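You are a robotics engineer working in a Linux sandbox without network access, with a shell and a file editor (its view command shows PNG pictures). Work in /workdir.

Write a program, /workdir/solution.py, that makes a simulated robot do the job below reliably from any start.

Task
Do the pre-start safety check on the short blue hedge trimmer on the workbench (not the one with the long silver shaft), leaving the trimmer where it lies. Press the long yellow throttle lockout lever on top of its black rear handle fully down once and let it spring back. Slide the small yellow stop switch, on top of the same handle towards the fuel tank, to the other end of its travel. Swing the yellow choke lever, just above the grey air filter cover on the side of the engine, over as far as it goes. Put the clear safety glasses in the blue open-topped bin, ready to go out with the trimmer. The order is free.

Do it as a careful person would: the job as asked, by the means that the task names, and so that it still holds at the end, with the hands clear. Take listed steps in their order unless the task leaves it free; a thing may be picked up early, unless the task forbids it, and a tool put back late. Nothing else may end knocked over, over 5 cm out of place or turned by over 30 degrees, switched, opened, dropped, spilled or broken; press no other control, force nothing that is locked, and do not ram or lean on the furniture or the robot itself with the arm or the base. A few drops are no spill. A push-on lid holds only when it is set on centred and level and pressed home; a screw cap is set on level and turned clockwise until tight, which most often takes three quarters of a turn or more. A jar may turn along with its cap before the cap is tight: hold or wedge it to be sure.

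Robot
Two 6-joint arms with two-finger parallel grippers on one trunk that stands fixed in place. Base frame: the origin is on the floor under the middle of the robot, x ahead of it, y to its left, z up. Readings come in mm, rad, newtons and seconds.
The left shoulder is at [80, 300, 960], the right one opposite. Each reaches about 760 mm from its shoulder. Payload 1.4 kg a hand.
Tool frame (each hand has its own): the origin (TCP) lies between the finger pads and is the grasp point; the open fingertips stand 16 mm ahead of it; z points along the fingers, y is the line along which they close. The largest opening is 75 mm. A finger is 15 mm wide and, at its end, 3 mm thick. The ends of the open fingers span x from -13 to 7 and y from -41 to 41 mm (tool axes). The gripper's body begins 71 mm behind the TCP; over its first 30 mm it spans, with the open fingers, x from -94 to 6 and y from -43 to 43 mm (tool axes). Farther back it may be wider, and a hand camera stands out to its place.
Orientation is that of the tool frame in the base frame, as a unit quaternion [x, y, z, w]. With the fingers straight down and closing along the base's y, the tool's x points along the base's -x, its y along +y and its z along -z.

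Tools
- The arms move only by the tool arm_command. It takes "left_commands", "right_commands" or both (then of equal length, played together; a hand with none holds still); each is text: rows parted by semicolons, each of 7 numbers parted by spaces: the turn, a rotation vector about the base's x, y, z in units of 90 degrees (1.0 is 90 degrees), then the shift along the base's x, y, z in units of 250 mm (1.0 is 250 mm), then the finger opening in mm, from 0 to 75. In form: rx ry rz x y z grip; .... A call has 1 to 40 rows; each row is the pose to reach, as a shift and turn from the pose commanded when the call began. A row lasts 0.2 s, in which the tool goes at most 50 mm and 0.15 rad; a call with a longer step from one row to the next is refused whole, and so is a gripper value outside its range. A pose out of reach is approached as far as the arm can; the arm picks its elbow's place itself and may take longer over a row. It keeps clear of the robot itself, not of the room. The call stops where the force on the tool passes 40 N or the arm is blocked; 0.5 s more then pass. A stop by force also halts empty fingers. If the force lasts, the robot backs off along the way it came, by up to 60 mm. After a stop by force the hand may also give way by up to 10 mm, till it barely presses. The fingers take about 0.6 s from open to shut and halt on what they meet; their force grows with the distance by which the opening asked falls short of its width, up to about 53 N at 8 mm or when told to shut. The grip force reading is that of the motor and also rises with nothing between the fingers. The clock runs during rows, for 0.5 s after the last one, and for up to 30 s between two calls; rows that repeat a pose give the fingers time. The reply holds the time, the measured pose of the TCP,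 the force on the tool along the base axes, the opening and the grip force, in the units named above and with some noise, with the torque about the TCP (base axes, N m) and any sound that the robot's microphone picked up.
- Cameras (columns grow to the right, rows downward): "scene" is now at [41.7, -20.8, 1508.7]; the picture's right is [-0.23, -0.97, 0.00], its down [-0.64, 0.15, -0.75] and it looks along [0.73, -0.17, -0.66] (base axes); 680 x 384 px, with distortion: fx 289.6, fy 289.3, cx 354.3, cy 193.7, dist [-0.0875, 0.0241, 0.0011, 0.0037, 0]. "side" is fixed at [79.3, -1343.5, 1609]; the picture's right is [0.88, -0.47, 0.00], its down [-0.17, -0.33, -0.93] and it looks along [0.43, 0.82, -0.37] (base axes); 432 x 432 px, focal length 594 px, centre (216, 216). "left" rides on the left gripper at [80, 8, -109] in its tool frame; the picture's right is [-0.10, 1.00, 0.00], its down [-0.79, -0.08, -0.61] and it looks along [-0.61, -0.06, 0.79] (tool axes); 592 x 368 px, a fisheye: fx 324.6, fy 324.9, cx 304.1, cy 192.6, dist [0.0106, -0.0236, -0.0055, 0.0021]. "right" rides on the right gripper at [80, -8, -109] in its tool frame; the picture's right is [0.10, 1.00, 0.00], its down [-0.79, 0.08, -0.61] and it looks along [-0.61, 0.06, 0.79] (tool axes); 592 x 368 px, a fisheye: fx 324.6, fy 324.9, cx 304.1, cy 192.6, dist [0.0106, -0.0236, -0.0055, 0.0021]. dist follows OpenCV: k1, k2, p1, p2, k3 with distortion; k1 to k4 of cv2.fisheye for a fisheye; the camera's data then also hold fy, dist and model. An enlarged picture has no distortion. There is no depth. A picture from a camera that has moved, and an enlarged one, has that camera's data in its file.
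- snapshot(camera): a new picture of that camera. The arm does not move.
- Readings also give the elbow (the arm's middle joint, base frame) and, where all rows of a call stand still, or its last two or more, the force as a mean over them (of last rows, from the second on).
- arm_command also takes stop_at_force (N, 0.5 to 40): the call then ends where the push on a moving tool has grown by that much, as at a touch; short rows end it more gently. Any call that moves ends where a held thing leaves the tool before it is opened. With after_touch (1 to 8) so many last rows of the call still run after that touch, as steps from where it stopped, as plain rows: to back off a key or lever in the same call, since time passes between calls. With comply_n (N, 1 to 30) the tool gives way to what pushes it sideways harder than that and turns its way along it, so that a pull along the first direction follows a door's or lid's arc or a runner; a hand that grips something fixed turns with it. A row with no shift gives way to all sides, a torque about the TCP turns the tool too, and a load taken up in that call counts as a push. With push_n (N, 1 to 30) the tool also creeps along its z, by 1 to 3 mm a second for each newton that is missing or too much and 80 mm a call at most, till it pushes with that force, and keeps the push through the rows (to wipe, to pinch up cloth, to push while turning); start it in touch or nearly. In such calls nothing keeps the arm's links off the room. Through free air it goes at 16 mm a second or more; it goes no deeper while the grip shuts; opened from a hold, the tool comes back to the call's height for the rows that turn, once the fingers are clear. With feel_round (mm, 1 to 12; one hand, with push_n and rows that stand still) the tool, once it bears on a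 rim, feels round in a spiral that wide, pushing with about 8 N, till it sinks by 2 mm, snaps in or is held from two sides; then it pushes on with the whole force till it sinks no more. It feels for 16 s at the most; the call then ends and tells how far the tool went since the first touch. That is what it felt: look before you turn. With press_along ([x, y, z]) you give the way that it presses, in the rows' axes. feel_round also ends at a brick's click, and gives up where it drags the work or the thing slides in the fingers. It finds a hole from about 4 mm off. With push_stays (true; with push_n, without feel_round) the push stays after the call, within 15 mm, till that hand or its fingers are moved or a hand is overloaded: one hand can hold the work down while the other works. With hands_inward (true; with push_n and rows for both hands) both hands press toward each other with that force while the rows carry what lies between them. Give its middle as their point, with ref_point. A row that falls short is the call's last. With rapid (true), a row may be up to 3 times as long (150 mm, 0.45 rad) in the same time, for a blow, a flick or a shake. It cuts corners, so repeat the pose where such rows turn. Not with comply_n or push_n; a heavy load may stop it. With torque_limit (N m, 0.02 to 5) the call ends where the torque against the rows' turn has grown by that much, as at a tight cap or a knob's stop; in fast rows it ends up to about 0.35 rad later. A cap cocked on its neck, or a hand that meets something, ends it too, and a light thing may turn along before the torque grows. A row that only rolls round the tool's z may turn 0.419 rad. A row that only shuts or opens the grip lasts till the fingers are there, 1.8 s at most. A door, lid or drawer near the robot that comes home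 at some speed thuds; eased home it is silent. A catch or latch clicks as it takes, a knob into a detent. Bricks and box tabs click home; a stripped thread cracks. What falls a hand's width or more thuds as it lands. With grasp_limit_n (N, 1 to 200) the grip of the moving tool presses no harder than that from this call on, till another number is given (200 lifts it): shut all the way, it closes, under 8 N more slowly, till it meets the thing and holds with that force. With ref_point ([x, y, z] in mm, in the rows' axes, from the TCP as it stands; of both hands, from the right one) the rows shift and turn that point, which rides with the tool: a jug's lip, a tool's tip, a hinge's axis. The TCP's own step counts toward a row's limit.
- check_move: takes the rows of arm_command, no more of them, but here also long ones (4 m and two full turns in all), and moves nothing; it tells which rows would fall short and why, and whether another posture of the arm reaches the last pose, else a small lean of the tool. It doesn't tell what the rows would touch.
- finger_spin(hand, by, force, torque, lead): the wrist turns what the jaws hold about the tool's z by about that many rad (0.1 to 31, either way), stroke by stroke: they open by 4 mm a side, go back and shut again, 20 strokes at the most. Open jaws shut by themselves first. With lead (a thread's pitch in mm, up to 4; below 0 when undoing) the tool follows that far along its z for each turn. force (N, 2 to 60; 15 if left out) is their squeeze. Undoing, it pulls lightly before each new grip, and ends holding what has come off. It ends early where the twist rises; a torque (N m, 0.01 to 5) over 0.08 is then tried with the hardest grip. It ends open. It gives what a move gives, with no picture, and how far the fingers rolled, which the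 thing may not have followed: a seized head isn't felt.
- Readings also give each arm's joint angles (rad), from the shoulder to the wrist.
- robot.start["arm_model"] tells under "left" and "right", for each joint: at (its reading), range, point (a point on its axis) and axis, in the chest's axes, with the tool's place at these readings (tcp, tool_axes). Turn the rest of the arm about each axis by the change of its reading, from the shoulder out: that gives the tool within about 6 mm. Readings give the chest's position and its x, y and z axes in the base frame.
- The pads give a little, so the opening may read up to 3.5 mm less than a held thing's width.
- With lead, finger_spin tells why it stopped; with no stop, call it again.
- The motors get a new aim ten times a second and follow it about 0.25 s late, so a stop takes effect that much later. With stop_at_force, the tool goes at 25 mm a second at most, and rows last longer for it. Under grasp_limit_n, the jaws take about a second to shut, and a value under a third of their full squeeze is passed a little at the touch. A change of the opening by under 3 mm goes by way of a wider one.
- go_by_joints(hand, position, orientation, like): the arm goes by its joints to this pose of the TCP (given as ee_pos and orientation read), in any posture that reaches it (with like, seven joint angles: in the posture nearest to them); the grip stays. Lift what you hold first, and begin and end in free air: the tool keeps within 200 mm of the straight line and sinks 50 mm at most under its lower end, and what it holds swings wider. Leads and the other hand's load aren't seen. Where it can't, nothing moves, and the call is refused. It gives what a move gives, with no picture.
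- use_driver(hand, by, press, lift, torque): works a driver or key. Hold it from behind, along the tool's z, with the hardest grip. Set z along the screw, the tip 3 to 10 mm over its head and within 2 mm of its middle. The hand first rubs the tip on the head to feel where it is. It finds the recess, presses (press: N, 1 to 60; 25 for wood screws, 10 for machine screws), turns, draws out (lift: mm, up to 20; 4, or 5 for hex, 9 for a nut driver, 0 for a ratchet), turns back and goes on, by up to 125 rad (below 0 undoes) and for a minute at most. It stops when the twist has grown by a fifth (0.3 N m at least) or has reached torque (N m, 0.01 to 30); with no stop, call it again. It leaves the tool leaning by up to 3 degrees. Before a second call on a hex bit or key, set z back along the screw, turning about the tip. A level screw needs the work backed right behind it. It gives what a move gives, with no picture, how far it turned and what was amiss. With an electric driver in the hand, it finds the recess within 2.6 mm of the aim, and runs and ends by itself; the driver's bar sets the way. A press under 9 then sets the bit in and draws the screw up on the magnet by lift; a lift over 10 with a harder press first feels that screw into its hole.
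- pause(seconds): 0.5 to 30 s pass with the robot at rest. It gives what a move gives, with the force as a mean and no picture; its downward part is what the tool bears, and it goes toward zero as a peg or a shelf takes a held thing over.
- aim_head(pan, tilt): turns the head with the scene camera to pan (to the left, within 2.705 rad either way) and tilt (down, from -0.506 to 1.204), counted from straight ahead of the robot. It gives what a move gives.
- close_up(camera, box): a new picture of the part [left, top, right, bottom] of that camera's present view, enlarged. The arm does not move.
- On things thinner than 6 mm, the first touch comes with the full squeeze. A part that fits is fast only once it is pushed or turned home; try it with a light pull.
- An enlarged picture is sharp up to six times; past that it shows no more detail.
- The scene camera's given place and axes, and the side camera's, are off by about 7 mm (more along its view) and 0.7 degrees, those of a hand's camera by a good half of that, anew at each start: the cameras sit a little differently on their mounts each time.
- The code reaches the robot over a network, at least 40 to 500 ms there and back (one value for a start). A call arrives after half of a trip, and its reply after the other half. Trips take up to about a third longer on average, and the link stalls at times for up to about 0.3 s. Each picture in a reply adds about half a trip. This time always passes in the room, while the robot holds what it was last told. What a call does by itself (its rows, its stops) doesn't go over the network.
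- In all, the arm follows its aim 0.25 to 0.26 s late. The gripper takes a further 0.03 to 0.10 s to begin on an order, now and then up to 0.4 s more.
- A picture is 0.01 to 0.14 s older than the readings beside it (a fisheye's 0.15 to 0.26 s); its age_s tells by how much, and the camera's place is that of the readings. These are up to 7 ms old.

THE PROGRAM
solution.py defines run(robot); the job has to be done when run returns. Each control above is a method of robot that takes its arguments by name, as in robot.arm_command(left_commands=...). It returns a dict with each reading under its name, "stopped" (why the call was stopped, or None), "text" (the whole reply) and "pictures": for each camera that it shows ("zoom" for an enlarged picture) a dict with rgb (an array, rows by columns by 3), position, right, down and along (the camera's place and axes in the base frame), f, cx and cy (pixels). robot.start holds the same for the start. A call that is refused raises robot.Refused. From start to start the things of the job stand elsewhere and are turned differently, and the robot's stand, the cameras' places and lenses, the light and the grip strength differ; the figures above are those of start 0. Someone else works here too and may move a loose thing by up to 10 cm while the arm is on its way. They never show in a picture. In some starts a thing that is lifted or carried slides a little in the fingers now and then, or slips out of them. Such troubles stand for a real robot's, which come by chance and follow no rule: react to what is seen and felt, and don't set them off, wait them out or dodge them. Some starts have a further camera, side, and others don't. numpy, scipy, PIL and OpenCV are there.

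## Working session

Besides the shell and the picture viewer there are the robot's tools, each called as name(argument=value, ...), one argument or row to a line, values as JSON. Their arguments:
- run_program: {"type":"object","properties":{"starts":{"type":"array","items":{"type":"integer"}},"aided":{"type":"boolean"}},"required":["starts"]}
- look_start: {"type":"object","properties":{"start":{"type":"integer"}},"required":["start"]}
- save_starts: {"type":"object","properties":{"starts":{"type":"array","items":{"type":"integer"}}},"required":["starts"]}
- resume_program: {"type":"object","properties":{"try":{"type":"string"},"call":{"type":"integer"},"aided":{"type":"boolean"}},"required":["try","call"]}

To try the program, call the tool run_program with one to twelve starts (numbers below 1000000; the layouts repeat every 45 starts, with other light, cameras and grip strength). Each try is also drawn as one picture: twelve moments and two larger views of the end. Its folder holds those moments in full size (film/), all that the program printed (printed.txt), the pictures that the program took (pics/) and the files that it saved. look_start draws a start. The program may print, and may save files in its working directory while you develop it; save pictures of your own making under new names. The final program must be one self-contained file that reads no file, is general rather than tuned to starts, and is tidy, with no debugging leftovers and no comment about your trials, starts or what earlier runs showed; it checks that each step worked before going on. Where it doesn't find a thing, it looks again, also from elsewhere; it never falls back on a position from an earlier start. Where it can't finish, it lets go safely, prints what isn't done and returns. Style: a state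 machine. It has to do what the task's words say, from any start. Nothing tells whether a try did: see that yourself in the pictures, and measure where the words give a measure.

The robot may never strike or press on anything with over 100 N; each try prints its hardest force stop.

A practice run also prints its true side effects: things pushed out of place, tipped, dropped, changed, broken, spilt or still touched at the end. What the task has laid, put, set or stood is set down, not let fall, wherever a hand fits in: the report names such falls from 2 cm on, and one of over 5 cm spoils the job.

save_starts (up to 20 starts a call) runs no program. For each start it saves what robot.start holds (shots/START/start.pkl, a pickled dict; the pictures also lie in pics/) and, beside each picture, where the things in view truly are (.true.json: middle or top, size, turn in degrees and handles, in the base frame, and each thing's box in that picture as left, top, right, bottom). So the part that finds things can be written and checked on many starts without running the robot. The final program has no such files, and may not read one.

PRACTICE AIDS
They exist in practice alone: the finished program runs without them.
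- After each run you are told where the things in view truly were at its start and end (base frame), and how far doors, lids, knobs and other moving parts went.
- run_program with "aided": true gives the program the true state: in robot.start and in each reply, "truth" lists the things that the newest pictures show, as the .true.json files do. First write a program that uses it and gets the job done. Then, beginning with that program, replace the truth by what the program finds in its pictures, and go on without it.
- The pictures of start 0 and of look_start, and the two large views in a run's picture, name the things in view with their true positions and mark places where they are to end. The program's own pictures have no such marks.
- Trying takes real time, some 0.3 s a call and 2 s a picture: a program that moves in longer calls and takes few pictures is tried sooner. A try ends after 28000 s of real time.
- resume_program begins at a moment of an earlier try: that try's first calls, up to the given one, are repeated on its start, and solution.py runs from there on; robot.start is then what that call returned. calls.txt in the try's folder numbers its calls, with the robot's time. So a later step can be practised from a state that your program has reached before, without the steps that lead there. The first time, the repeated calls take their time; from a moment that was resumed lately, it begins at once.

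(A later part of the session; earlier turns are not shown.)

View /workdir/runs/064_start494/film.png

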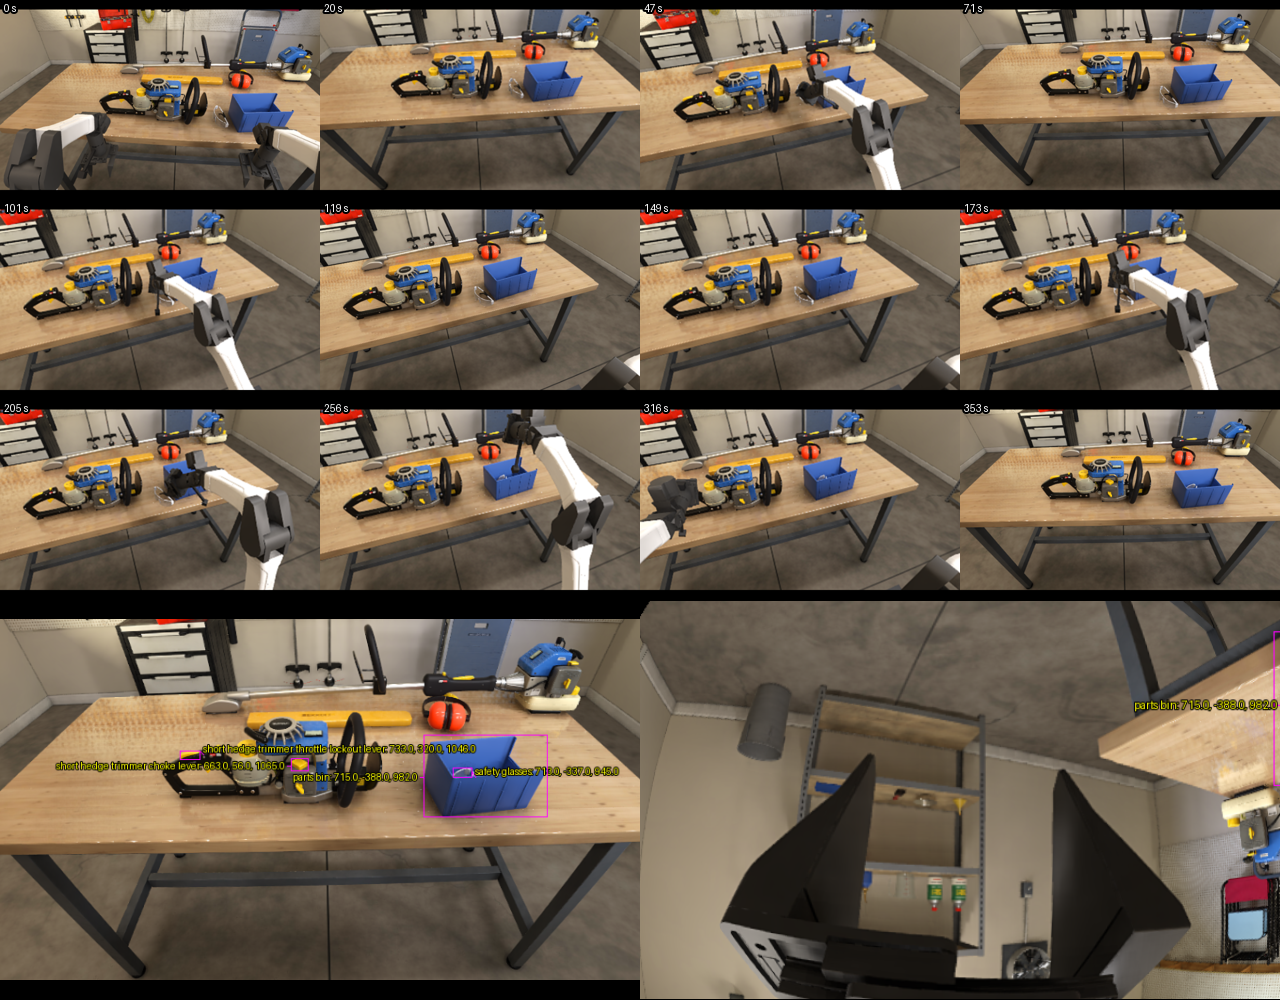

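View /workdir/runs/064_start468/film.png

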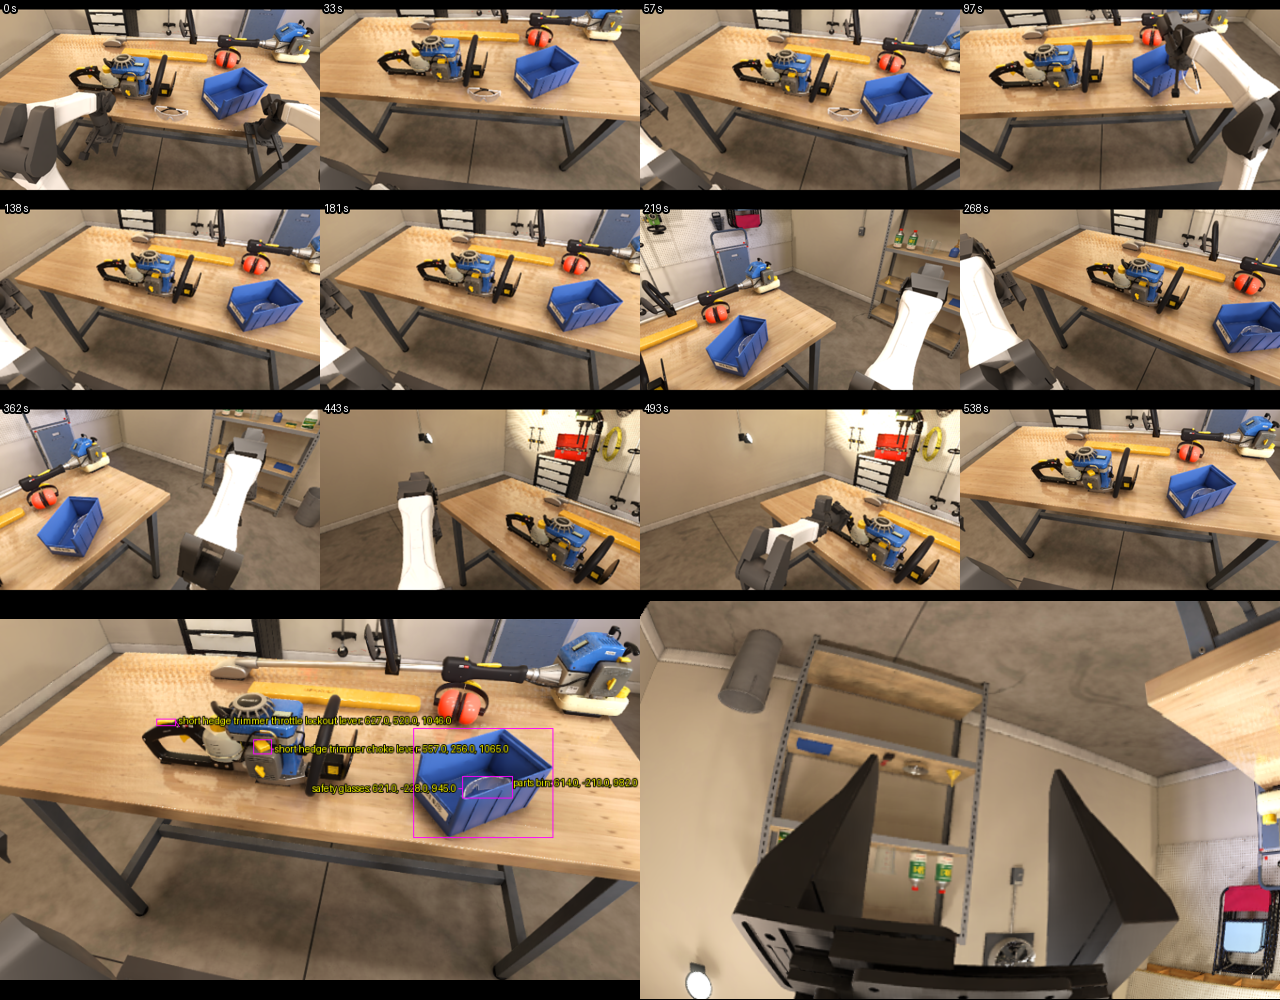

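```bash
cd /workdir; ls -la dev dev/src; cat dev/build.sh; wc -l dev/src/*
```

```text
dev:
total 898744
drwxr-xr-x 17 agent agent      4096 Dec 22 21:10 .
drwxr-xr-x  8 agent agent      4096 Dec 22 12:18 ..
-rw-r--r--  1 agent agent     17676 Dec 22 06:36 ba.pkl
-rw-r--r--  1 agent agent      5065 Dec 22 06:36 ba.py
-rw-r--r--  1 agent agent     17676 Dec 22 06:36 ba0.pkl
-rw-r--r--  1 agent agent      1040 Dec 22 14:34 bd.py
-rw-r--r--  1 agent agent      1421 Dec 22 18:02 be.py
-rw-r--r--  1 agent agent      2071 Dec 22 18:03 be2.py
-rw-r--r--  1 agent agent      1209 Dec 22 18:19 be3.py
-rw-r--r--  1 agent agent       862 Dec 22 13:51 bh.py
-rw-r--r--  1 agent agent      1867 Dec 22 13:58 bh2.py
-rw-r--r--  1 agent agent       820 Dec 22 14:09 bh3.py
-rw-r--r--  1 agent agent       454 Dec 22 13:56 bm.py
-rw-r--r--  1 agent agent      1181 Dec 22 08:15 bn0.py
-rw-r--r--  1 agent agent      1329 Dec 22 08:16 bn1.py
-rw-r--r--  1 agent agent       444 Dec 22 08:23 bn2.py
-rw-r--r--  1 agent agent       785 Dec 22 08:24 bn3.py
-rwxr-xr-x  1 agent agent       277 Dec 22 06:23 build.sh
-rw-r--r--  1 agent agent      1417 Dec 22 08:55 c1.py
-rw-r--r--  1 agent agent       548 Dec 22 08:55 c2.py
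-rw-r--r--  1 agent agent      1314 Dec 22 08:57 c3.py
-rw-r--r--  1 agent agent       616 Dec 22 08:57 c4.py
-rw-r--r--  1 agent agent       180 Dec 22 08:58 c5.py
-rw-r--r--  1 agent agent       760 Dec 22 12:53 c6.py
-rw-r--r--  1 agent agent       473 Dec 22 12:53 c7.py
-rw-r--r--  1 agent agent      1484 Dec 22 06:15 carve.py
-rw-r--r--  1 agent agent 588950163 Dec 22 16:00 conf.pkl
-rw-r--r--  1 agent agent       738 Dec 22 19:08 cq.py
-rw-r--r--  1 agent agent      1277 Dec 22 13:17 dr.py
-rw-r--r--  1 agent agent       800 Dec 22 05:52 e1.py
-rw-r--r--  1 agent agent      7451 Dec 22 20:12 e10.py
-rw-r--r--  1 agent agent      1223 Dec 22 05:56 e2.py
-rw-r--r--  1 agent agent      1673 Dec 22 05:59 e3.py
-rw-r--r--  1 agent agent      1620 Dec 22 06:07 e4.py
-rw-r--r--  1 agent agent      3015 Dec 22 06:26 e5.py
-rw-r--r--  1 agent agent      1569 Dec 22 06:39 e6.py
-rw-r--r--  1 agent agent      1268 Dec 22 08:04 e7.py
-rw-r--r--  1 agent agent       597 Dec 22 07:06 e8.py
-rw-r--r--  1 agent agent      1159 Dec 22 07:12 e9.py
-rw-r--r--  1 agent agent       343 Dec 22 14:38 ed.py
-rw-r--r--  1 agent agent       350 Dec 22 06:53 full.py
-rw-r--r--  1 agent agent       923 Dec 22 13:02 g2.py
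-rw-r--r--  1 agent agent      1139 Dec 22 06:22 gauge.py
-rw-r--r--  1 agent agent      2507 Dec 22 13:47 gc.py
-rw-r--r--  1 agent agent      2113 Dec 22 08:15 gl.pkl
-rw-r--r--  1 agent agent      3504 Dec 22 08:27 gl0.py
-rw-r--r--  1 agent agent       546 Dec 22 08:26 gl1.py
-rw-r--r--  1 agent agent      1264 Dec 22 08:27 gl2.py
-rw-r--r--  1 agent agent       935 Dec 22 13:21 gs.py
-rw-r--r--  1 agent agent       840 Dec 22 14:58 gt.py
-rw-r--r--  1 agent agent 107648897 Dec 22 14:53 hb.pkl
-rw-r--r--  1 agent agent       680 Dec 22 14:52 hb.py
-rw-r--r--  1 agent agent      1046 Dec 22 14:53 hb2.py
-rw-r--r--  1 agent agent 198301997 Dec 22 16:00 ib.pkl
-rw-r--r--  1 agent agent      1329 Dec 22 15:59 ib.py
-rw-r--r--  1 agent agent      1422 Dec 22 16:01 ib2.py
-rw-r--r--  1 agent agent       616 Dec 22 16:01 ib3.py
-rw-r--r--  1 agent agent       529 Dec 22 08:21 lay.py
-rw-r--r--  1 agent agent       367 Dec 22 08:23 lay2.py
-rw-r--r--  1 agent agent      1388 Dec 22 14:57 lg.py
-rw-r--r--  1 agent agent       369 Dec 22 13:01 lh.py
-rw-r--r--  1 agent agent      1899 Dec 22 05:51 lib0.py
-rw-r--r--  1 agent agent      3255 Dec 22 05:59 lib1.py
-rw-r--r--  1 agent agent      1133 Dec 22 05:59 lib2.py
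-rw-r--r--  1 agent agent      1788 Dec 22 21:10 lint.py
-rw-r--r--  1 agent agent       623 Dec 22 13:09 lv.py
-rw-r--r--  1 agent agent   4435122 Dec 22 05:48 m0.png
-rw-r--r--  1 agent agent   4472112 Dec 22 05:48 m1.png
-rw-r--r--  1 agent agent   4542881 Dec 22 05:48 m2.png
-rw-r--r--  1 agent agent   4402984 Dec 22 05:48 m3.png
-rw-r--r--  1 agent agent       468 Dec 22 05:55 mont.py
-rwxr-xr-x  1 agent agent       424 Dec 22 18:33 nt.sh
-rw-r--r--  1 agent agent      1117 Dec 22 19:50 o1.txt
-rw-r--r--  1 agent agent      1179 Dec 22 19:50 o2.txt
-rw-r--r--  1 agent agent     17632 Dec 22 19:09 off.pkl
-rw-r--r--  1 agent agent      1194 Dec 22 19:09 off.py
-rw-r--r--  1 agent agent      6380 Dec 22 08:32 old_40_job.py
-rw-r--r--  1 agent agent      1430 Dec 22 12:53 ov.py
-rw-r--r--  1 agent agent      2118 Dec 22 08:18 pl0.py
-rw-r--r--  1 agent agent       699 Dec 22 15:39 pl1.py
-rw-r--r--  1 agent agent       881 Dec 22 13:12 pl2.py
-rw-r--r--  1 agent agent      1301 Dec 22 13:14 pl3.py
-rw-r--r--  1 agent agent       817 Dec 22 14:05 pl4.py
-rw-r--r--  1 agent agent       837 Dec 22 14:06 pl5.py
-rw-r--r--  1 agent agent      8122 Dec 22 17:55 plA.txt
-rw-r--r--  1 agent agent      2741 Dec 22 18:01 plB.txt
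-rw-r--r--  1 agent agent      1379 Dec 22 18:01 plB1.txt
-rw-r--r--  1 agent agent      1362 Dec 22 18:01 plB2.txt
-rw-r--r--  1 agent agent      9207 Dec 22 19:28 plC.txt
-rw-r--r--  1 agent agent      9382 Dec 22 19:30 plD.txt
-rw-r--r--  1 agent agent      2888 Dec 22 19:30 pl_0.txt
-rw-r--r--  1 agent agent      2003 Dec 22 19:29 pl_1.txt
-rw-r--r--  1 agent agent      2164 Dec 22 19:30 pl_2.txt
-rw-r--r--  1 agent agent      2327 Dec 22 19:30 pl_3.txt
-rw-r--r--  1 agent agent       708 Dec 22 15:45 plc.py
-rw-r--r--  1 agent agent       731 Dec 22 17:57 pld.py
-rw-r--r--  1 agent agent       637 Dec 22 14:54 ps.py
-rw-r--r--  1 agent agent       913 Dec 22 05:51 reach.py
-rw-r--r--  1 agent agent       655 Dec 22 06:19 reach2.py
-rw-r--r--  1 agent agent       859 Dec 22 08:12 reach3.py
-rw-r--r--  1 agent agent       917 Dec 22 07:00 reg.py
-rw-r--r--  1 agent agent       830 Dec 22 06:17 screws.pkl
-rw-r--r--  1 agent agent      2044 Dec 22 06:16 screws.py
-rw-r--r--  1 agent agent      2063 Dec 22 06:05 sfm.py
-rw-r--r--  1 agent agent      1775 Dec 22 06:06 sfm2.py
-rw-r--r--  1 agent agent      1802 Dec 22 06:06 sfm3.py
-rw-r--r--  1 agent agent      3989 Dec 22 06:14 sfm4.py
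-rw-r--r--  1 agent agent   4571066 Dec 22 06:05 sfm_m.pkl
-rw-r--r--  1 agent agent    194250 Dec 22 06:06 sfm_x.pkl
-rw-r--r--  1 agent agent       464 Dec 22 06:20 shapes.pkl
-rw-r--r--  1 agent agent      2481 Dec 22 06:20 shp.py
-rw-r--r--  1 agent agent       925 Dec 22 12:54 sm.py
-rw-r--r--  1 agent agent     99651 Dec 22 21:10 sol.py
-rw-r--r--  1 agent agent     94843 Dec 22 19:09 sol_dev_keep.py
drwxr-xr-x  2 agent agent      4096 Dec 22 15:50 src
drwxr-xr-x  2 agent agent      4096 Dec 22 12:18 src_024
drwxr-xr-x  2 agent agent      4096 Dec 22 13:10 src_027
drwxr-xr-x  2 agent agent      4096 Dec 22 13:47 src_031
drwxr-xr-x  2 agent agent      4096 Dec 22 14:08 src_032pre
drwxr-xr-x  2 agent agent      4096 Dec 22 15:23 src_036
drwxr-xr-x  2 agent agent      4096 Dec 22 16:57 src_040
drwxr-xr-x  2 agent agent      4096 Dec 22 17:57 src_043
drwxr-xr-x  2 agent agent      4096 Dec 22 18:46 src_048
drwxr-xr-x  2 agent agent      4096 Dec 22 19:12 src_054
drwxr-xr-x  2 agent agent      4096 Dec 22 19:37 src_057
drwxr-xr-x  2 agent agent      4096 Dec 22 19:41 src_058
drwxr-xr-x  2 agent agent      4096 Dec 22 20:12 src_059
drwxr-xr-x  2 agent agent      4096 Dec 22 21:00 src_061
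drwxr-xr-x  2 agent agent      4096 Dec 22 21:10 src_final1
-rw-r--r--  1 agent agent       559 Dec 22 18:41 st.py
-rw-r--r--  1 agent agent       195 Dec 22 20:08 sv0.py
-rw-r--r--  1 agent agent    129292 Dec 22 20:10 sv1.pkl
-rw-r--r--  1 agent agent      1340 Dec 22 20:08 sv1.py
-rw-r--r--  1 agent agent      1015 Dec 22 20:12 sv2.py
-rw-r--r--  1 agent agent      1321 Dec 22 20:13 sv3.py
-rw-r--r--  1 agent agent       780 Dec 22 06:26 t.py
-rw-r--r--  1 agent agent       420 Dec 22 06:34 t1.py
-rw-r--r--  1 agent agent      1457 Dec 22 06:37 t2.py
-rw-r--r--  1 agent agent       864 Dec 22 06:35 t3.py
-rw-r--r--  1 agent agent       232 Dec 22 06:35 t4.py
-rw-r--r--  1 agent agent       403 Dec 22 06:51 t5.py
-rw-r--r--  1 agent agent       895 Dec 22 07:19 t6.py
-rw-r--r--  1 agent agent       436 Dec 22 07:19 t7.py
-rw-r--r--  1 agent agent       432 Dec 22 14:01 t8.py
-rw-r--r--  1 agent agent      1087 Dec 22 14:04 t9.py
-rw-r--r--  1 agent agent       797 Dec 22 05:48 tab.py
-rw-r--r--  1 agent agent      1477 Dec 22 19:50 tb2.py
-rw-r--r--  1 agent agent       555 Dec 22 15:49 tp.py
-rw-r--r--  1 agent agent       600 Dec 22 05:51 truth.py
-rw-r--r--  1 agent agent       436 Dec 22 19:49 tt.py
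-rw-r--r--  1 agent agent      1445 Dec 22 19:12 tv.py
-rw-r--r--  1 agent agent      1205 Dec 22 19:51 tv2.py
-rw-r--r--  1 agent agent    947649 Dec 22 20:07 v.png
-rw-r--r--  1 agent agent    779514 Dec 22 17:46 v2.png
-rw-r--r--  1 agent agent       869 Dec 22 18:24 vp.py
-rw-r--r--  1 agent agent       236 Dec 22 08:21 vw.py
-rw-r--r--  1 agent agent       958 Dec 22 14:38 wd.py
-rw-r--r--  1 agent agent       471 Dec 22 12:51 xc.py
-rw-r--r--  1 agent agent       472 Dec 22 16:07 xd.py
-rw-r--r--  1 agent agent       385 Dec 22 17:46 xf.py
-rw-r--r--  1 agent agent       395 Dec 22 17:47 xf1.py
-rw-r--r--  1 agent agent       207 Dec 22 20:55 xg.py
-rw-r--r--  1 agent agent       238 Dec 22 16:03 xh.py
-rw-r--r--  1 agent agent      1770 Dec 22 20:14 xp.py
-rw-r--r--  1 agent agent       673 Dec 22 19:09 xr.py
-rw-r--r--  1 agent agent       919 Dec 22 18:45 xs.py
-rw-r--r--  1 agent agent       325 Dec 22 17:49 xv.py
-rw-r--r--  1 agent agent       529 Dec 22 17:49 xv1.py

dev/src:
total 120
drwxr-xr-x  2 agent agent  4096 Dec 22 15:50 .
drwxr-xr-x 17 agent agent  4096 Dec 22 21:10 ..
-rw-r--r--  1 agent agent  9939 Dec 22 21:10 10_geom.py
-rw-r--r--  1 agent agent  6483 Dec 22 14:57 15_fit.py
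-rw-r--r--  1 agent agent  4991 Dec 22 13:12 20_trimmer.py
-rw-r--r--  1 agent agent  7241 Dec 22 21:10 25_things.py
-rw-r--r--  1 agent agent 14646 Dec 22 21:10 30_arm.py
-rw-r--r--  1 agent agent 12204 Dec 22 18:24 35_find.py
-rw-r--r--  1 agent agent 16083 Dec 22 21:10 38_plan.py
-rw-r--r--  1 agent agent  1783 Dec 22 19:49 39_controls.py
-rw-r--r--  1 agent agent 23895 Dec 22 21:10 50_job.py
-rw-r--r--  1 agent agent  2386 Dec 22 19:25 90_dev.py
#!/bin/bash
# usage: build.sh [experiment.py]  (keeps #DEV lines)   |   build.sh final
cd /workdir/dev
if [ "$1" = final ]; then cat src/*.py | grep -v '#DEV' > ../solution.py
else cat src/*.py $1 > ../solution.py; fi
cat src/*.py > sol.py
python3 -m py_compile ../solution.py
  269 dev/src/10_geom.py
  134 dev/src/15_fit.py
   95 dev/src/20_trimmer.py
  139 dev/src/25_things.py
  281 dev/src/30_arm.py
  221 dev/src/35_find.py
  246 dev/src/38_plan.py
   38 dev/src/39_controls.py
  501 dev/src/50_job.py
   23 dev/src/90_dev.py
 1947 total
```

```bash
cd /workdir/dev/src; cat 50_job.py
```

```text
# ---------------------------------------------------------------- the job

class Job:
    """A state machine: each state is a method that returns the next one, or None at the end."""

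    TASKS = {"glasses": "putting the safety glasses in the bin", "lever": "pressing the throttle lockout lever",
             "switch": "sliding the stop switch", "choke": "swinging the choke lever"}
    TRIES = 10       # for each task
    PATIENCE = 16    # troubles in all

    def __init__(self, robot):
        self.robot = robot
        self.arms = [Arm(robot, side) for side in ("left", "right")]
        self.head = Head(robot)
        self.trimmer, self.bin = Trimmer(), Bin()
        self.glasses = Glasses(self.trimmer)
        self.done = dict.fromkeys(self.TASKS, False)
        self.tries, self.troubles = collections.Counter(), 0
        self.sighted = {}       # where each thing was found
        self.arm = None         # the arm at work
        self.edge = None        # a frame on the bench's front edge
        self.plan = None        # how it is to take the glasses to the bin
        self.grips_tried = []   # the hand's poses for picking them up so far
        self.taken_at = None    # where it picked them up, while it holds them

    # ---- states

    def stow(self):
        """Brings the hands up from in front of the bench."""
        self.trimmer.pose = self.trimmer.guess(self.head.view)
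        for arm in self.arms:
            x, y, z = arm.pose.p
            arm.move(Pose(arm.pose.R, [x - 15, y, max(z, BENCH_Z + 90)]))
            arm.play(arm.path((arm.posture_at(arm.pose)[0], *FOLDED)))
        return self.survey

    def survey(self):
        """Rests the arms, finds the trimmer and reads how its switch and choke stand."""
        for arm in self.arms:
            self.clear_view(arm)
        self.arm = None
        self.head.face(self.work_area().mean(0))
        if not self.find(self.trimmer, self.head, self.wide_views()):
            raise Trouble("the trimmer could not be found")
        self.done.update({name: self.trimmer.states[name] > 0.91 for name in ("switch", "choke")})
        return self.next_task

    def next_task(self):
        states = {"glasses": self.find_glasses, "lever": self.press_lever,
                  "switch": self.slide_switch, "choke": self.swing_choke}
        for task, state in states.items():
            if not self.done[task] and self.tries[task] < self.TRIES:
                self.tries[task] += 1
                note("TASK", task, self.tries[task])  #DEV
                return state
        return self.finish

    def find_glasses(self):
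        glasses = self.glasses
        glasses.forget()
        if not self.find(self.bin, self.head, self.wide_views()):
            raise Trouble("the bin could not be found")
        if not self.find(glasses, self.head, self.close_views()):
            arm = self.take_up(self.arms_near(self.bin)[0])
            self.find(glasses, arm, self.hand_views(arm))
        if glasses.pose and not self.bin.holds(glasses.pose(GLASSES_MIDDLE)):
            return self.plan_glasses
        return self.inspect_bin

    def plan_glasses(self):
        room, glasses = self.room(self.glasses), self.glasses.pose
        self.edge = bench_edge(self.head.face(glasses.p), self.trimmer.pose)
        spots = free_spots(self.edge, room, glasses)
        self.plan = Transfer(self.arms_near(self.bin), room, glasses, self.bin.pose, spots, self.grips_tried)
        self.take_up(self.plan.arm)
        return self.slide_glasses if self.plan.sliding else self.pick_glasses

    def slide_glasses(self):
        self.grasp(45)
        self.let_go(self.arm.raised(self.taken_at, 4), self.taken_at)
        return self.survey

    def pick_glasses(self):
        arm, plan = self.arm, self.plan
        offset = self.grasp(25)
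        arm.move(arm.raised(self.taken_at, 10), arm.raised(self.taken_at, 55), step=12)
        self.check_load(arm.look())
        if not plan.stage:
            return self.carry_glasses
        self.set_down(plan.stage.shifted(offset))
        return self.survey

    def carry_glasses(self):
        """Takes the glasses to where the hand has a good view of the bin, keeping them over the bench if it can."""
        arm, plan = self.arm, self.plan
        hover = arm.posture_at(plan.over_bin(HOVERS[0]))

        def cost(pose):
            outside = max(0, 60 - self.edge.local(pose(plan.load.p))[0])
            return norm(arm.posture_at(pose) - hover) / 100 + outside / 150 - self.bin_framed(pose)

        self.check_load(self.view_bin(cost))
        self.aim_release(0.7)
        return self.place_glasses

    def place_glasses(self):
        """Comes down in steps, checking the glasses and the bin at each one."""
        arm, plan = self.arm, self.plan
        self.travel(arm, arm.posture_at(plan.over_bin(HOVERS[0])))
        for above, height in zip(HOVERS[:1] + HOVERS, HOVERS):
            arm.move(plan.over_bin(above), plan.over_bin(height), step=15)
            arm.mark()
            view = arm.look()
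            self.check_load(view)
            if self.bin_was_moved():
                arm.retrace()
                plan.renew(self.room(self.glasses), self.bin.pose)
                return self.carry_glasses
            if self.bin.track(view, 20):
                self.aim_release(0.3)
        self.let_go(plan.over_bin(HOVERS[-1]), plan.over_bin(-5))
        return self.inspect_bin

    def inspect_bin(self):
        """Looks into the bin, and again from elsewhere for the parts of its floor that were hidden."""
        self.take_up(self.arms_near(self.bin)[0])
        eyes = []

        def cost(pose):
            eye = pose(HAND_CAMERA)
            repeats = sum(norm(eye - earlier) < 100 for earlier in eyes)
            return repeats - self.bin.floor_seen(eye, *eyes) - self.bin_framed(pose) / (1 + 2 * len(eyes))

        for _ in range(3):
            view = self.view_bin(cost, 75)
            self.done["glasses"] = self.bin.shows_glasses(view)
            note(GLASSES_TRUE())  #DEV
            if self.done["glasses"]:
                return self.next_task
            eyes.append(view.eye)
        raise Trouble("the glasses are not seen in the bin")

    def press_lever(self):
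        arm, trimmer = self.approach("lever", LEVER_GAP), self.trimmer
        for force in (15, 25):
            arm.set_fingers(0, force)
            self.done["lever"] = abs(arm.gap - HANDLE_GAP) < 4 and not trimmer.lever_is_up(arm.look())
            note("gap", arm.gap, self.done["lever"], TRUE())  #DEV
            if self.done["lever"]:
                break
        arm.set_fingers(LEVER_GAP)
        arm.retrace()
        if not self.done["lever"]:
            raise Trouble("the lockout lever did not go all the way down")
        if not trimmer.lever_is_up(self.look(trimmer, PARTS["lever"][0].mean(0), 8)):
            raise Trouble("the lockout lever was not seen to spring back")
        return self.next_task

    def slide_switch(self):
        arm, trimmer = self.approach("switch", SWITCH_GAP), self.trimmer
        arm.set_fingers(0, 10)
        note("gap", arm.gap)  #DEV
        arm.set_fingers(SWITCH_GAP - 6)
        arm.retrace()
        view = self.look(trimmer, PARTS["switch"][0].mean(0), 8, unsure=["switch"])
        trimmer.states["switch"] = trimmer.state_of(view, "switch")
        self.done["switch"] = trimmer.states["switch"] > 0.8
        if not self.done["switch"]:
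            raise Trouble("the stop switch did not go all the way")
        return self.next_task

    def swing_choke(self):
        """Leans the finger on the lever's end and draws it outwards at an even height; the survey checks it."""
        arm, frame = self.approach("choke", CHOKE_GAP), self.trimmer.pose
        del arm.trail[1:]    # straight out afterwards, so as not to brush the lever back
        hooked = arm.pose.turned(rotation(np.radians(8) * frame.R[:, 0]), arm.pose(RIGHT_TIP))
        arm.move(hooked.shifted((30 - 12 * self.trimmer.states["choke"]) * frame.R[:, 1]), step=6)
        for x in range(-68, -97, -3):
            tip = frame.local(arm.pose(RIGHT_TIP))
            note("  push", tip.round(), arm.force.round())  #DEV
            push = np.clip([x - tip[0], 2, CHOKE_HEIGHT - tip[2]], [-5, 0, -3], [0, 2, 1])
            arm.move(arm.pose.shifted(frame.R @ push))
        arm.move(arm.pose.shifted(-15 * frame.R[:, 0]), step=8)
        arm.retrace()
        return self.survey

    def recover(self):
        """Lets go safely and backs away."""
        if self.arm:
            if self.arm.gap < EMPTY_GAP:
                self.taken_at = None
            if not self.taken_at and self.arm.grip == 0:
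                self.arm.set_fingers(min(75, self.arm.gap + 18))
            self.arm.retrace()
            if self.taken_at:
                self.set_down(self.taken_at)
        return self.survey if self.troubles < self.PATIENCE else self.finish

    def finish(self):
        if self.arm:
            self.travel(self.arm, self.arm.rests[0])
        return None

    def state_after(self, trouble):
        print(f"Trouble: {trouble}.")
        note("TROUBLE", trouble)  #DEV
        self.troubles += 1
        return self.recover if self.troubles < self.PATIENCE + 3 else None

    def report(self):
        undone = [words for task, words in self.TASKS.items() if not self.done[task]]
        print(f"Not done: {'; '.join(undone)}." if undone else "The whole job is done.")

    # ---- looking round

    def find(self, thing, camera, views):
        if any(thing.search(view, camera) for view in views):
            self.sighted[thing] = thing.pose
            return True
        return False

    def work_area(self):
        """Points round the trimmer and what lies near it, which the head should be able to see."""
        return self.trimmer.pose(grid_of([-200, 0], np.linspace(-650, 200, 8), [40]))

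    def wide_views(self):
        yield self.head.view
        for heading in (0, -45, 45, -80, 80):
            yield self.head.face(turn("z", heading) @ [650, 0, BENCH_Z])

    def bench_places(self):
        """Places all over the bench, starting from between the trimmer and the bin."""
        middle = (self.trimmer.pose.p + self.bin.pose.p) / 2 - 120 * self.trimmer.pose.R[:, 0]
        offsets = sorted(grid_of([0, 250], span(700, 350), [0]), key=norm)
        return [middle + self.trimmer.pose.R @ offset for offset in offsets]

    def close_views(self):
        return (self.head.zoom(place, 620) for place in self.bench_places())

    def hand_views(self, arm):
        """Views of the nearer places from the hand, for what glare or clutter hides from the head."""
        for place in self.bench_places()[:4]:
            for pose in self.viewpoints(place, (45, 35, 55, 25), (380, 330, 440))[:1]:
                self.travel(arm, arm.posture_at(pose), 75)
                yield arm.look()

    def viewpoints(self, point, rises, distances, turns=(0,), rolls=(0,), squints=(0,)):
        """Poses in free air and easy reach from which the hand's camera shows the point beyond the fingertips,
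        or with a squint to one side of them."""
        arm, (rise, distance, aside, roll, squint) = self.arm, grid_of(rises, distances, turns, rolls, squints).T
        sight = tool_axes(bearing(point - arm.base) + aside, rise, roll)
        axes = sight @ turn("x", squint) @ turn("y", 20)
        poses = Pose(axes, point - distance[:, None] * sight[:, :, 2] - axes @ HAND_CAMERA)
        poses = poses[(arm.ease(poses) > 8) & (arm.posture_at(poses)[:, 2] > 42)]
        return poses[self.leeways(arm, poses).min(0) > 45]

    # ---- moving about

    def room(self, *without):
        return [BENCH] + [(thing.pose, thing.boxes) for thing in (self.trimmer, self.bin, self.glasses)
                          if thing.pose and thing not in without]

    def leeways(self, arm, poses):
        """How near the arm and its load come to each thing (rows) at each of the poses (columns)."""
        laden = arm is self.arm and self.taken_at
        centres, radii = arm.spheres(poses, 0 if laden else max(arm.gap, 40))
        if laden:
            centres = np.hstack([centres, poses(self.plan.load(GLASSES))])
            radii = np.r_[radii, np.full(len(GLASSES), 2)]
        room = self.room(self.bin, self.glasses if laden else None)
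        room += [(self.bin.pose, BIN_BLOCK)] if self.bin.pose else []
        return np.array([clearance([item], centres, radii) for item in room])

    def travel(self, arm, posture, grip=None):
        """To the posture, by that one of several ways which best keeps clear of things."""
        ends = np.array([arm.posture_at(arm.pose), posture], float)
        if not np.isfinite(ends).all():
            raise Trouble(f"the place is out of the {arm.side} arm's reach")
        ways = [[*(ends - np.outer(lifts, np.eye(6)[1])), posture] for lifts in grid_of(*[[0, 8, 16, 28]] * 2)]
        if not self.taken_at:
            ways += [[(ends[1, 0], *FOLDED), posture], [*[(swing, *FOLDED) for swing in ends[:, 0]], posture]]

        def cost(path):
            return (np.maximum(60 - self.leeways(arm, path), 0) ** 2).sum() + 60 * len(path.p)

        best = min((arm.path(*way) for way in ways), key=cost)
        note("  travel", arm.side, len(best.p), self.leeways(arm, best).min(1).round())  #DEV
        arm.play(best, grip)

    def clear_view(self, arm):
        """Rests the arm where it hides least of the work from the head."""
        sights = np.linspace(self.head.view.eye, self.work_area(), 25)

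        def hiding(posture):
            pose, joints = arm.forward(vec(*posture))
            links = np.vstack([np.linspace(arm.base, joints[0], 4), arm.spheres(pose, 0)[0][::3]])
            return self.leeways(arm, pose).min() < 50, (norm(sights[:, :, None] - links).min((0, 2)) < 90).sum()

        self.rest(arm, min(arm.rests, key=hiding))

    def rest(self, arm, posture):
        if np.abs(arm.posture_at(arm.pose) - posture).max() > 5:
            self.travel(arm, posture)

    def arms_near(self, thing):
        return sorted(self.arms, key=lambda arm: norm(thing.pose.p - arm.base))

    def take_up(self, arm):
        """Makes this the arm at work and folds the other one aside."""
        if arm is not self.arm:
            other, = set(self.arms) - {arm}
            self.rest(other, other.rests[0])
            self.arm = arm
            ARM[0] = arm  #DEV
        if arm.camera_shift is None:
            self.calibrate(arm)
        return arm

    def calibrate(self, arm):
        """Holds the open hand up against the ceiling to find where its camera sits."""
        for swing in (0, 25, -25):
            self.travel(arm, (self.trimmer.pose.yaw + swing, *RAISED), 75)
            picture = self.robot.close_up(camera=arm.side, box=[174, 20, 434, 280])["pictures"]["zoom"]
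            shift = camera_shift(View(picture), arm.pose, arm.gap)
            note("shift", arm.side, shift if shift is None else shift.round(1))  #DEV
            if shift is not None and norm(shift) < 20:
                arm.camera_shift = shift
                return
        raise Trouble(f"the {arm.side} camera does not show the fingertips")

    # ---- working by the hand's camera

    def look(self, thing, target, reach=0, **options):
        view = self.arm.look()
        if not thing.track(view, target, reach, **options):
            raise Trouble(f"the {thing.name} could not be recognised from the hand")
        return view

    def bring(self, thing, goal, tolerance, step=15, frame=np.eye(3)):
        """Brings the hand to a pose in the thing's frame by sight; `frame` turns that frame to the tolerance's."""
        arm, strain = self.arm, np.zeros(3)

        def error(pose):
            return frame @ (goal(TIP) - thing.pose.local(pose(TIP)))

        arm.mark()
        for attempt in range(15):
            before = norm(error(arm.pose))
            pose = arm.pointing_at(thing.pose(goal(TIP)))
            if attempt == 0 or (np.abs(error(pose)) > 0.8 * tolerance).any():
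                pose = thing.pose @ goal
            q0, e0, lead0 = arm.posture_at(arm.pose), error(arm.pose), arm.lead  #DEV
            arm.move(pose, step=step)
            note("   bring", attempt, e0.round(), error(arm.pose).round(), "want", (arm.posture_at(pose) - q0).round(1), "got", (arm.posture_at(arm.pose) - q0).round(1), "lead", (arm.lead - lead0).round(1), arm.force.round())  #DEV
            strain = strain + error(arm.pose) if norm(error(arm.pose)) > 0.7 * before else np.zeros(3)
            if norm(strain) > 14:
                break
            if attempt % 3 == 2 or (np.abs(error(arm.pose)) < 0.8 * tolerance).all():
                self.look(thing, goal(TIP))
                if (np.abs(error(arm.pose)) < tolerance).all():
                    return
        raise Trouble(f"the hand could not be lined up with the {thing.name}")

    def approach(self, control, grip):
        """Takes the arm that reaches the control best along its route; returns that arm."""
        trimmer, (route_of, skews) = self.trimmer, ROUTES[control]

        def comfort(option):
            arm, skew = option
            ease = min(arm.ease(self.sighted[trimmer] @ pose) for pose, _ in route_of(skew))
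            return min(ease, 12) - abs(skew) / 3 + (arm is self.arm)

        arm, skew = max(itertools.product(self.arms, skews), key=comfort)
        note(control, arm.side, skew, round(comfort((arm, skew))))  #DEV
        route = route_of(skew)
        target = route[-1][0](TIP)
        if norm(self.take_up(arm).pose.p - trimmer.pose(target)) > 185:
            trimmer.pose, middle = self.sighted[trimmer], target * [1, 0.75, 0.85]
            for pose in self.viewpoints(trimmer.pose(middle), (20, 10, 30), (330, 380, 290, 450))[:1]:
                self.travel(arm, arm.posture_at(pose), grip)
                self.look(trimmer, middle, 45)
        self.travel(arm, arm.posture_at(trimmer.pose @ route[0][0]), grip)
        self.look(trimmer, target, 35)
        for pose, tolerance in route[1:]:
            self.bring(trimmer, pose, tolerance, step=max(6, min(15, norm(trimmer.pose(pose.p) - arm.pose.p) / 3)))
        return arm

    # ---- handling the glasses

    def grasp(self, margin):
        """Grips the glasses as planned and notes where they would be `margin` clear of things.

        Returns how far from the planned place the hand has found them."""
        arm, glasses, plan = self.arm, self.glasses, self.plan
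        planned, frame = glasses.pose @ plan.grip, turn("x", plan.rest)
        self.travel(arm, arm.posture_at(held_off(planned, STAND_OFF)), plan.gap)
        self.grips_tried.append(planned)
        self.look(glasses, plan.grip.p, 24)
        self.bring(glasses, held_off(plan.grip, 32, frame[2]), vec(6, 3.5, 4), frame=frame)
        self.bring(glasses, plan.grip, vec(6, 5, 4), step=10, frame=frame)
        arm.set_fingers(0, 15)
        note("gap", arm.gap)  #DEV
        if arm.gap < EMPTY_GAP:
            raise Trouble("the fingers missed the glasses")
        arm.trail = []
        self.taken_at = arm.pose.shifted(way_out(arm, plan.room, self.edge, planned, plan.load, margin))
        return arm.pose.p - planned.p

    def view_bin(self, cost, grip=None):
        """A picture in which the hand has recognised the bin, from a viewpoint of low cost."""
        arm, middle = self.arm, self.bin.pose([0, 0, 45])
        poses = self.viewpoints(middle, range(20, 90, 8), (280, 320, 360, 410),
                                turns=span(45, 15), rolls=span(90, 30), squints=span(25, 25))
        costs = np.array([cost(pose) for pose in poses])
        for _ in range(min(4, len(costs))):
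            pose = poses[costs.argmin()]
            note("  view", len(costs), costs.min().round(2), self.bin_framed(pose).round(2), arm.posture_at(pose).round())  #DEV
            self.travel(arm, arm.posture_at(pose), grip)
            view = arm.look()
            if self.bin.track(view, 110):
                return view
            costs += norm(poses(HAND_CAMERA) - pose(HAND_CAMERA)) < 100
        raise Trouble("the bin could not be recognised from the hand")

    def bin_framed(self, pose):
        """How much of the bin the hand's camera would show from there, past the fingers and their load."""
        edges = pose.local(self.bin.pose(BIN_EDGES[:, :3]))
        seen = self.arm.can_see(edges)
        if self.taken_at:
            seen &= ~behind_boxes(self.plan.load.local(HAND_CAMERA), self.plan.load.local(edges), Glasses.boxes)
        return seen.mean()

    def bin_was_moved(self):
        """Has the head look past the arm at the bin, and notes its place if that has changed."""
        before = self.sighted[self.bin]
        view = self.head.zoom(before(BIN_MIDDLE), 680)
        self.arm.mask(view)
        pose, overlap, share = self.bin.fit(view, before, 100, span(24, 12))
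        pose = grounded(view, self.bin.steadied(view, pose, before), np.zeros((1, 3)))
        moved = overlap > 0.7 and share > 0.55 and norm(pose(BIN_INSIDE) - before(BIN_INSIDE)).max() > 18
        log(self.bin, view, pose, f"watch {overlap:.2f}/{share:.2f} d={norm(pose(BIN_INSIDE) - before(BIN_INSIDE)).max():.0f} {moved}", True)  #DEV
        if moved:
            self.bin.pose = self.sighted[self.bin] = pose
        return moved

    def aim_release(self, freedom):
        """Adapts the plan to the bin as just seen, which looks tilted as much as the hand is; the way to it is not."""
        seen, upright = self.bin.pose @ self.plan.release, turn("z", self.sighted[self.bin].yaw) @ self.bin.pose.R.T
        self.bin.pose = self.bin.pose.shifted(seen.turned(upright, self.arm.pose.p).p - seen.p)
        room = [(self.bin.pose, np.vstack([BIN_BOXES, GROUND])), (self.trimmer.pose, TRIMMER_BOXES)]
        self.plan.adapt(room, self.bin.pose, freedom)

    def check_load(self, view):
        """Makes sure that the glasses are still held, and sees how they sit in the fingers."""
        arm, glasses = self.arm, self.glasses
        note("  load", arm.gap, GLASSES_TRUE())  #DEV
        if arm.gap < EMPTY_GAP:
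            raise Trouble("the glasses slipped out of the fingers")
        glasses.pose = arm.pose @ self.plan.load
        eye, points = self.bin.pose.local(view.eye), self.bin.pose.local(glasses.pose(GLASSES))
        if behind_boxes(eye, points, BIN_BOXES).mean() < 0.1:
            glasses.track_held(view, arm.pose)
            self.plan.load = arm.pose.inverse() @ glasses.pose

    def let_go(self, above, pose):
        """Sets the glasses down at the pose, and feels just over them that they do not hang on a finger."""
        arm = self.arm
        arm.move(above, step=15)
        for back, up in ((0, 48), (48, 0), (55, 25), (0, 0)):
            arm.steer(pose, step=8)
            note("release", (pose.p - arm.pose.p).round(1), arm.gap, arm.force); arm.look(); note(GLASSES_TRUE())  #DEV
            arm.set_fingers(self.plan.gap)
            if back or up:
                arm.steer(arm.raised(arm.pose.backed(back), up), step=10)
                arm.set_fingers(0, 15)
                note("gap", arm.gap)  #DEV
                if arm.gap < EMPTY_GAP:
                    break
        self.taken_at = None
        self.glasses.forget()
        arm.retrace()

    def set_down(self, pose):
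        """Sets the glasses down on the bench, with the hand at this pose."""
        arm = self.arm
        self.travel(arm, arm.posture_at(arm.raised(pose, 80)))
        arm.mark()
        self.let_go(arm.raised(pose, 45), arm.raised(pose, -4))


def run(robot):
    job = Job(robot)
    state = job.stow
    while state:
        try:
            state = state()
        except (Trouble, robot.Refused, ValueError, IndexError, cv2.error) as trouble:    # a fit may break down too
            state = job.state_after(trouble)
    job.report()
```

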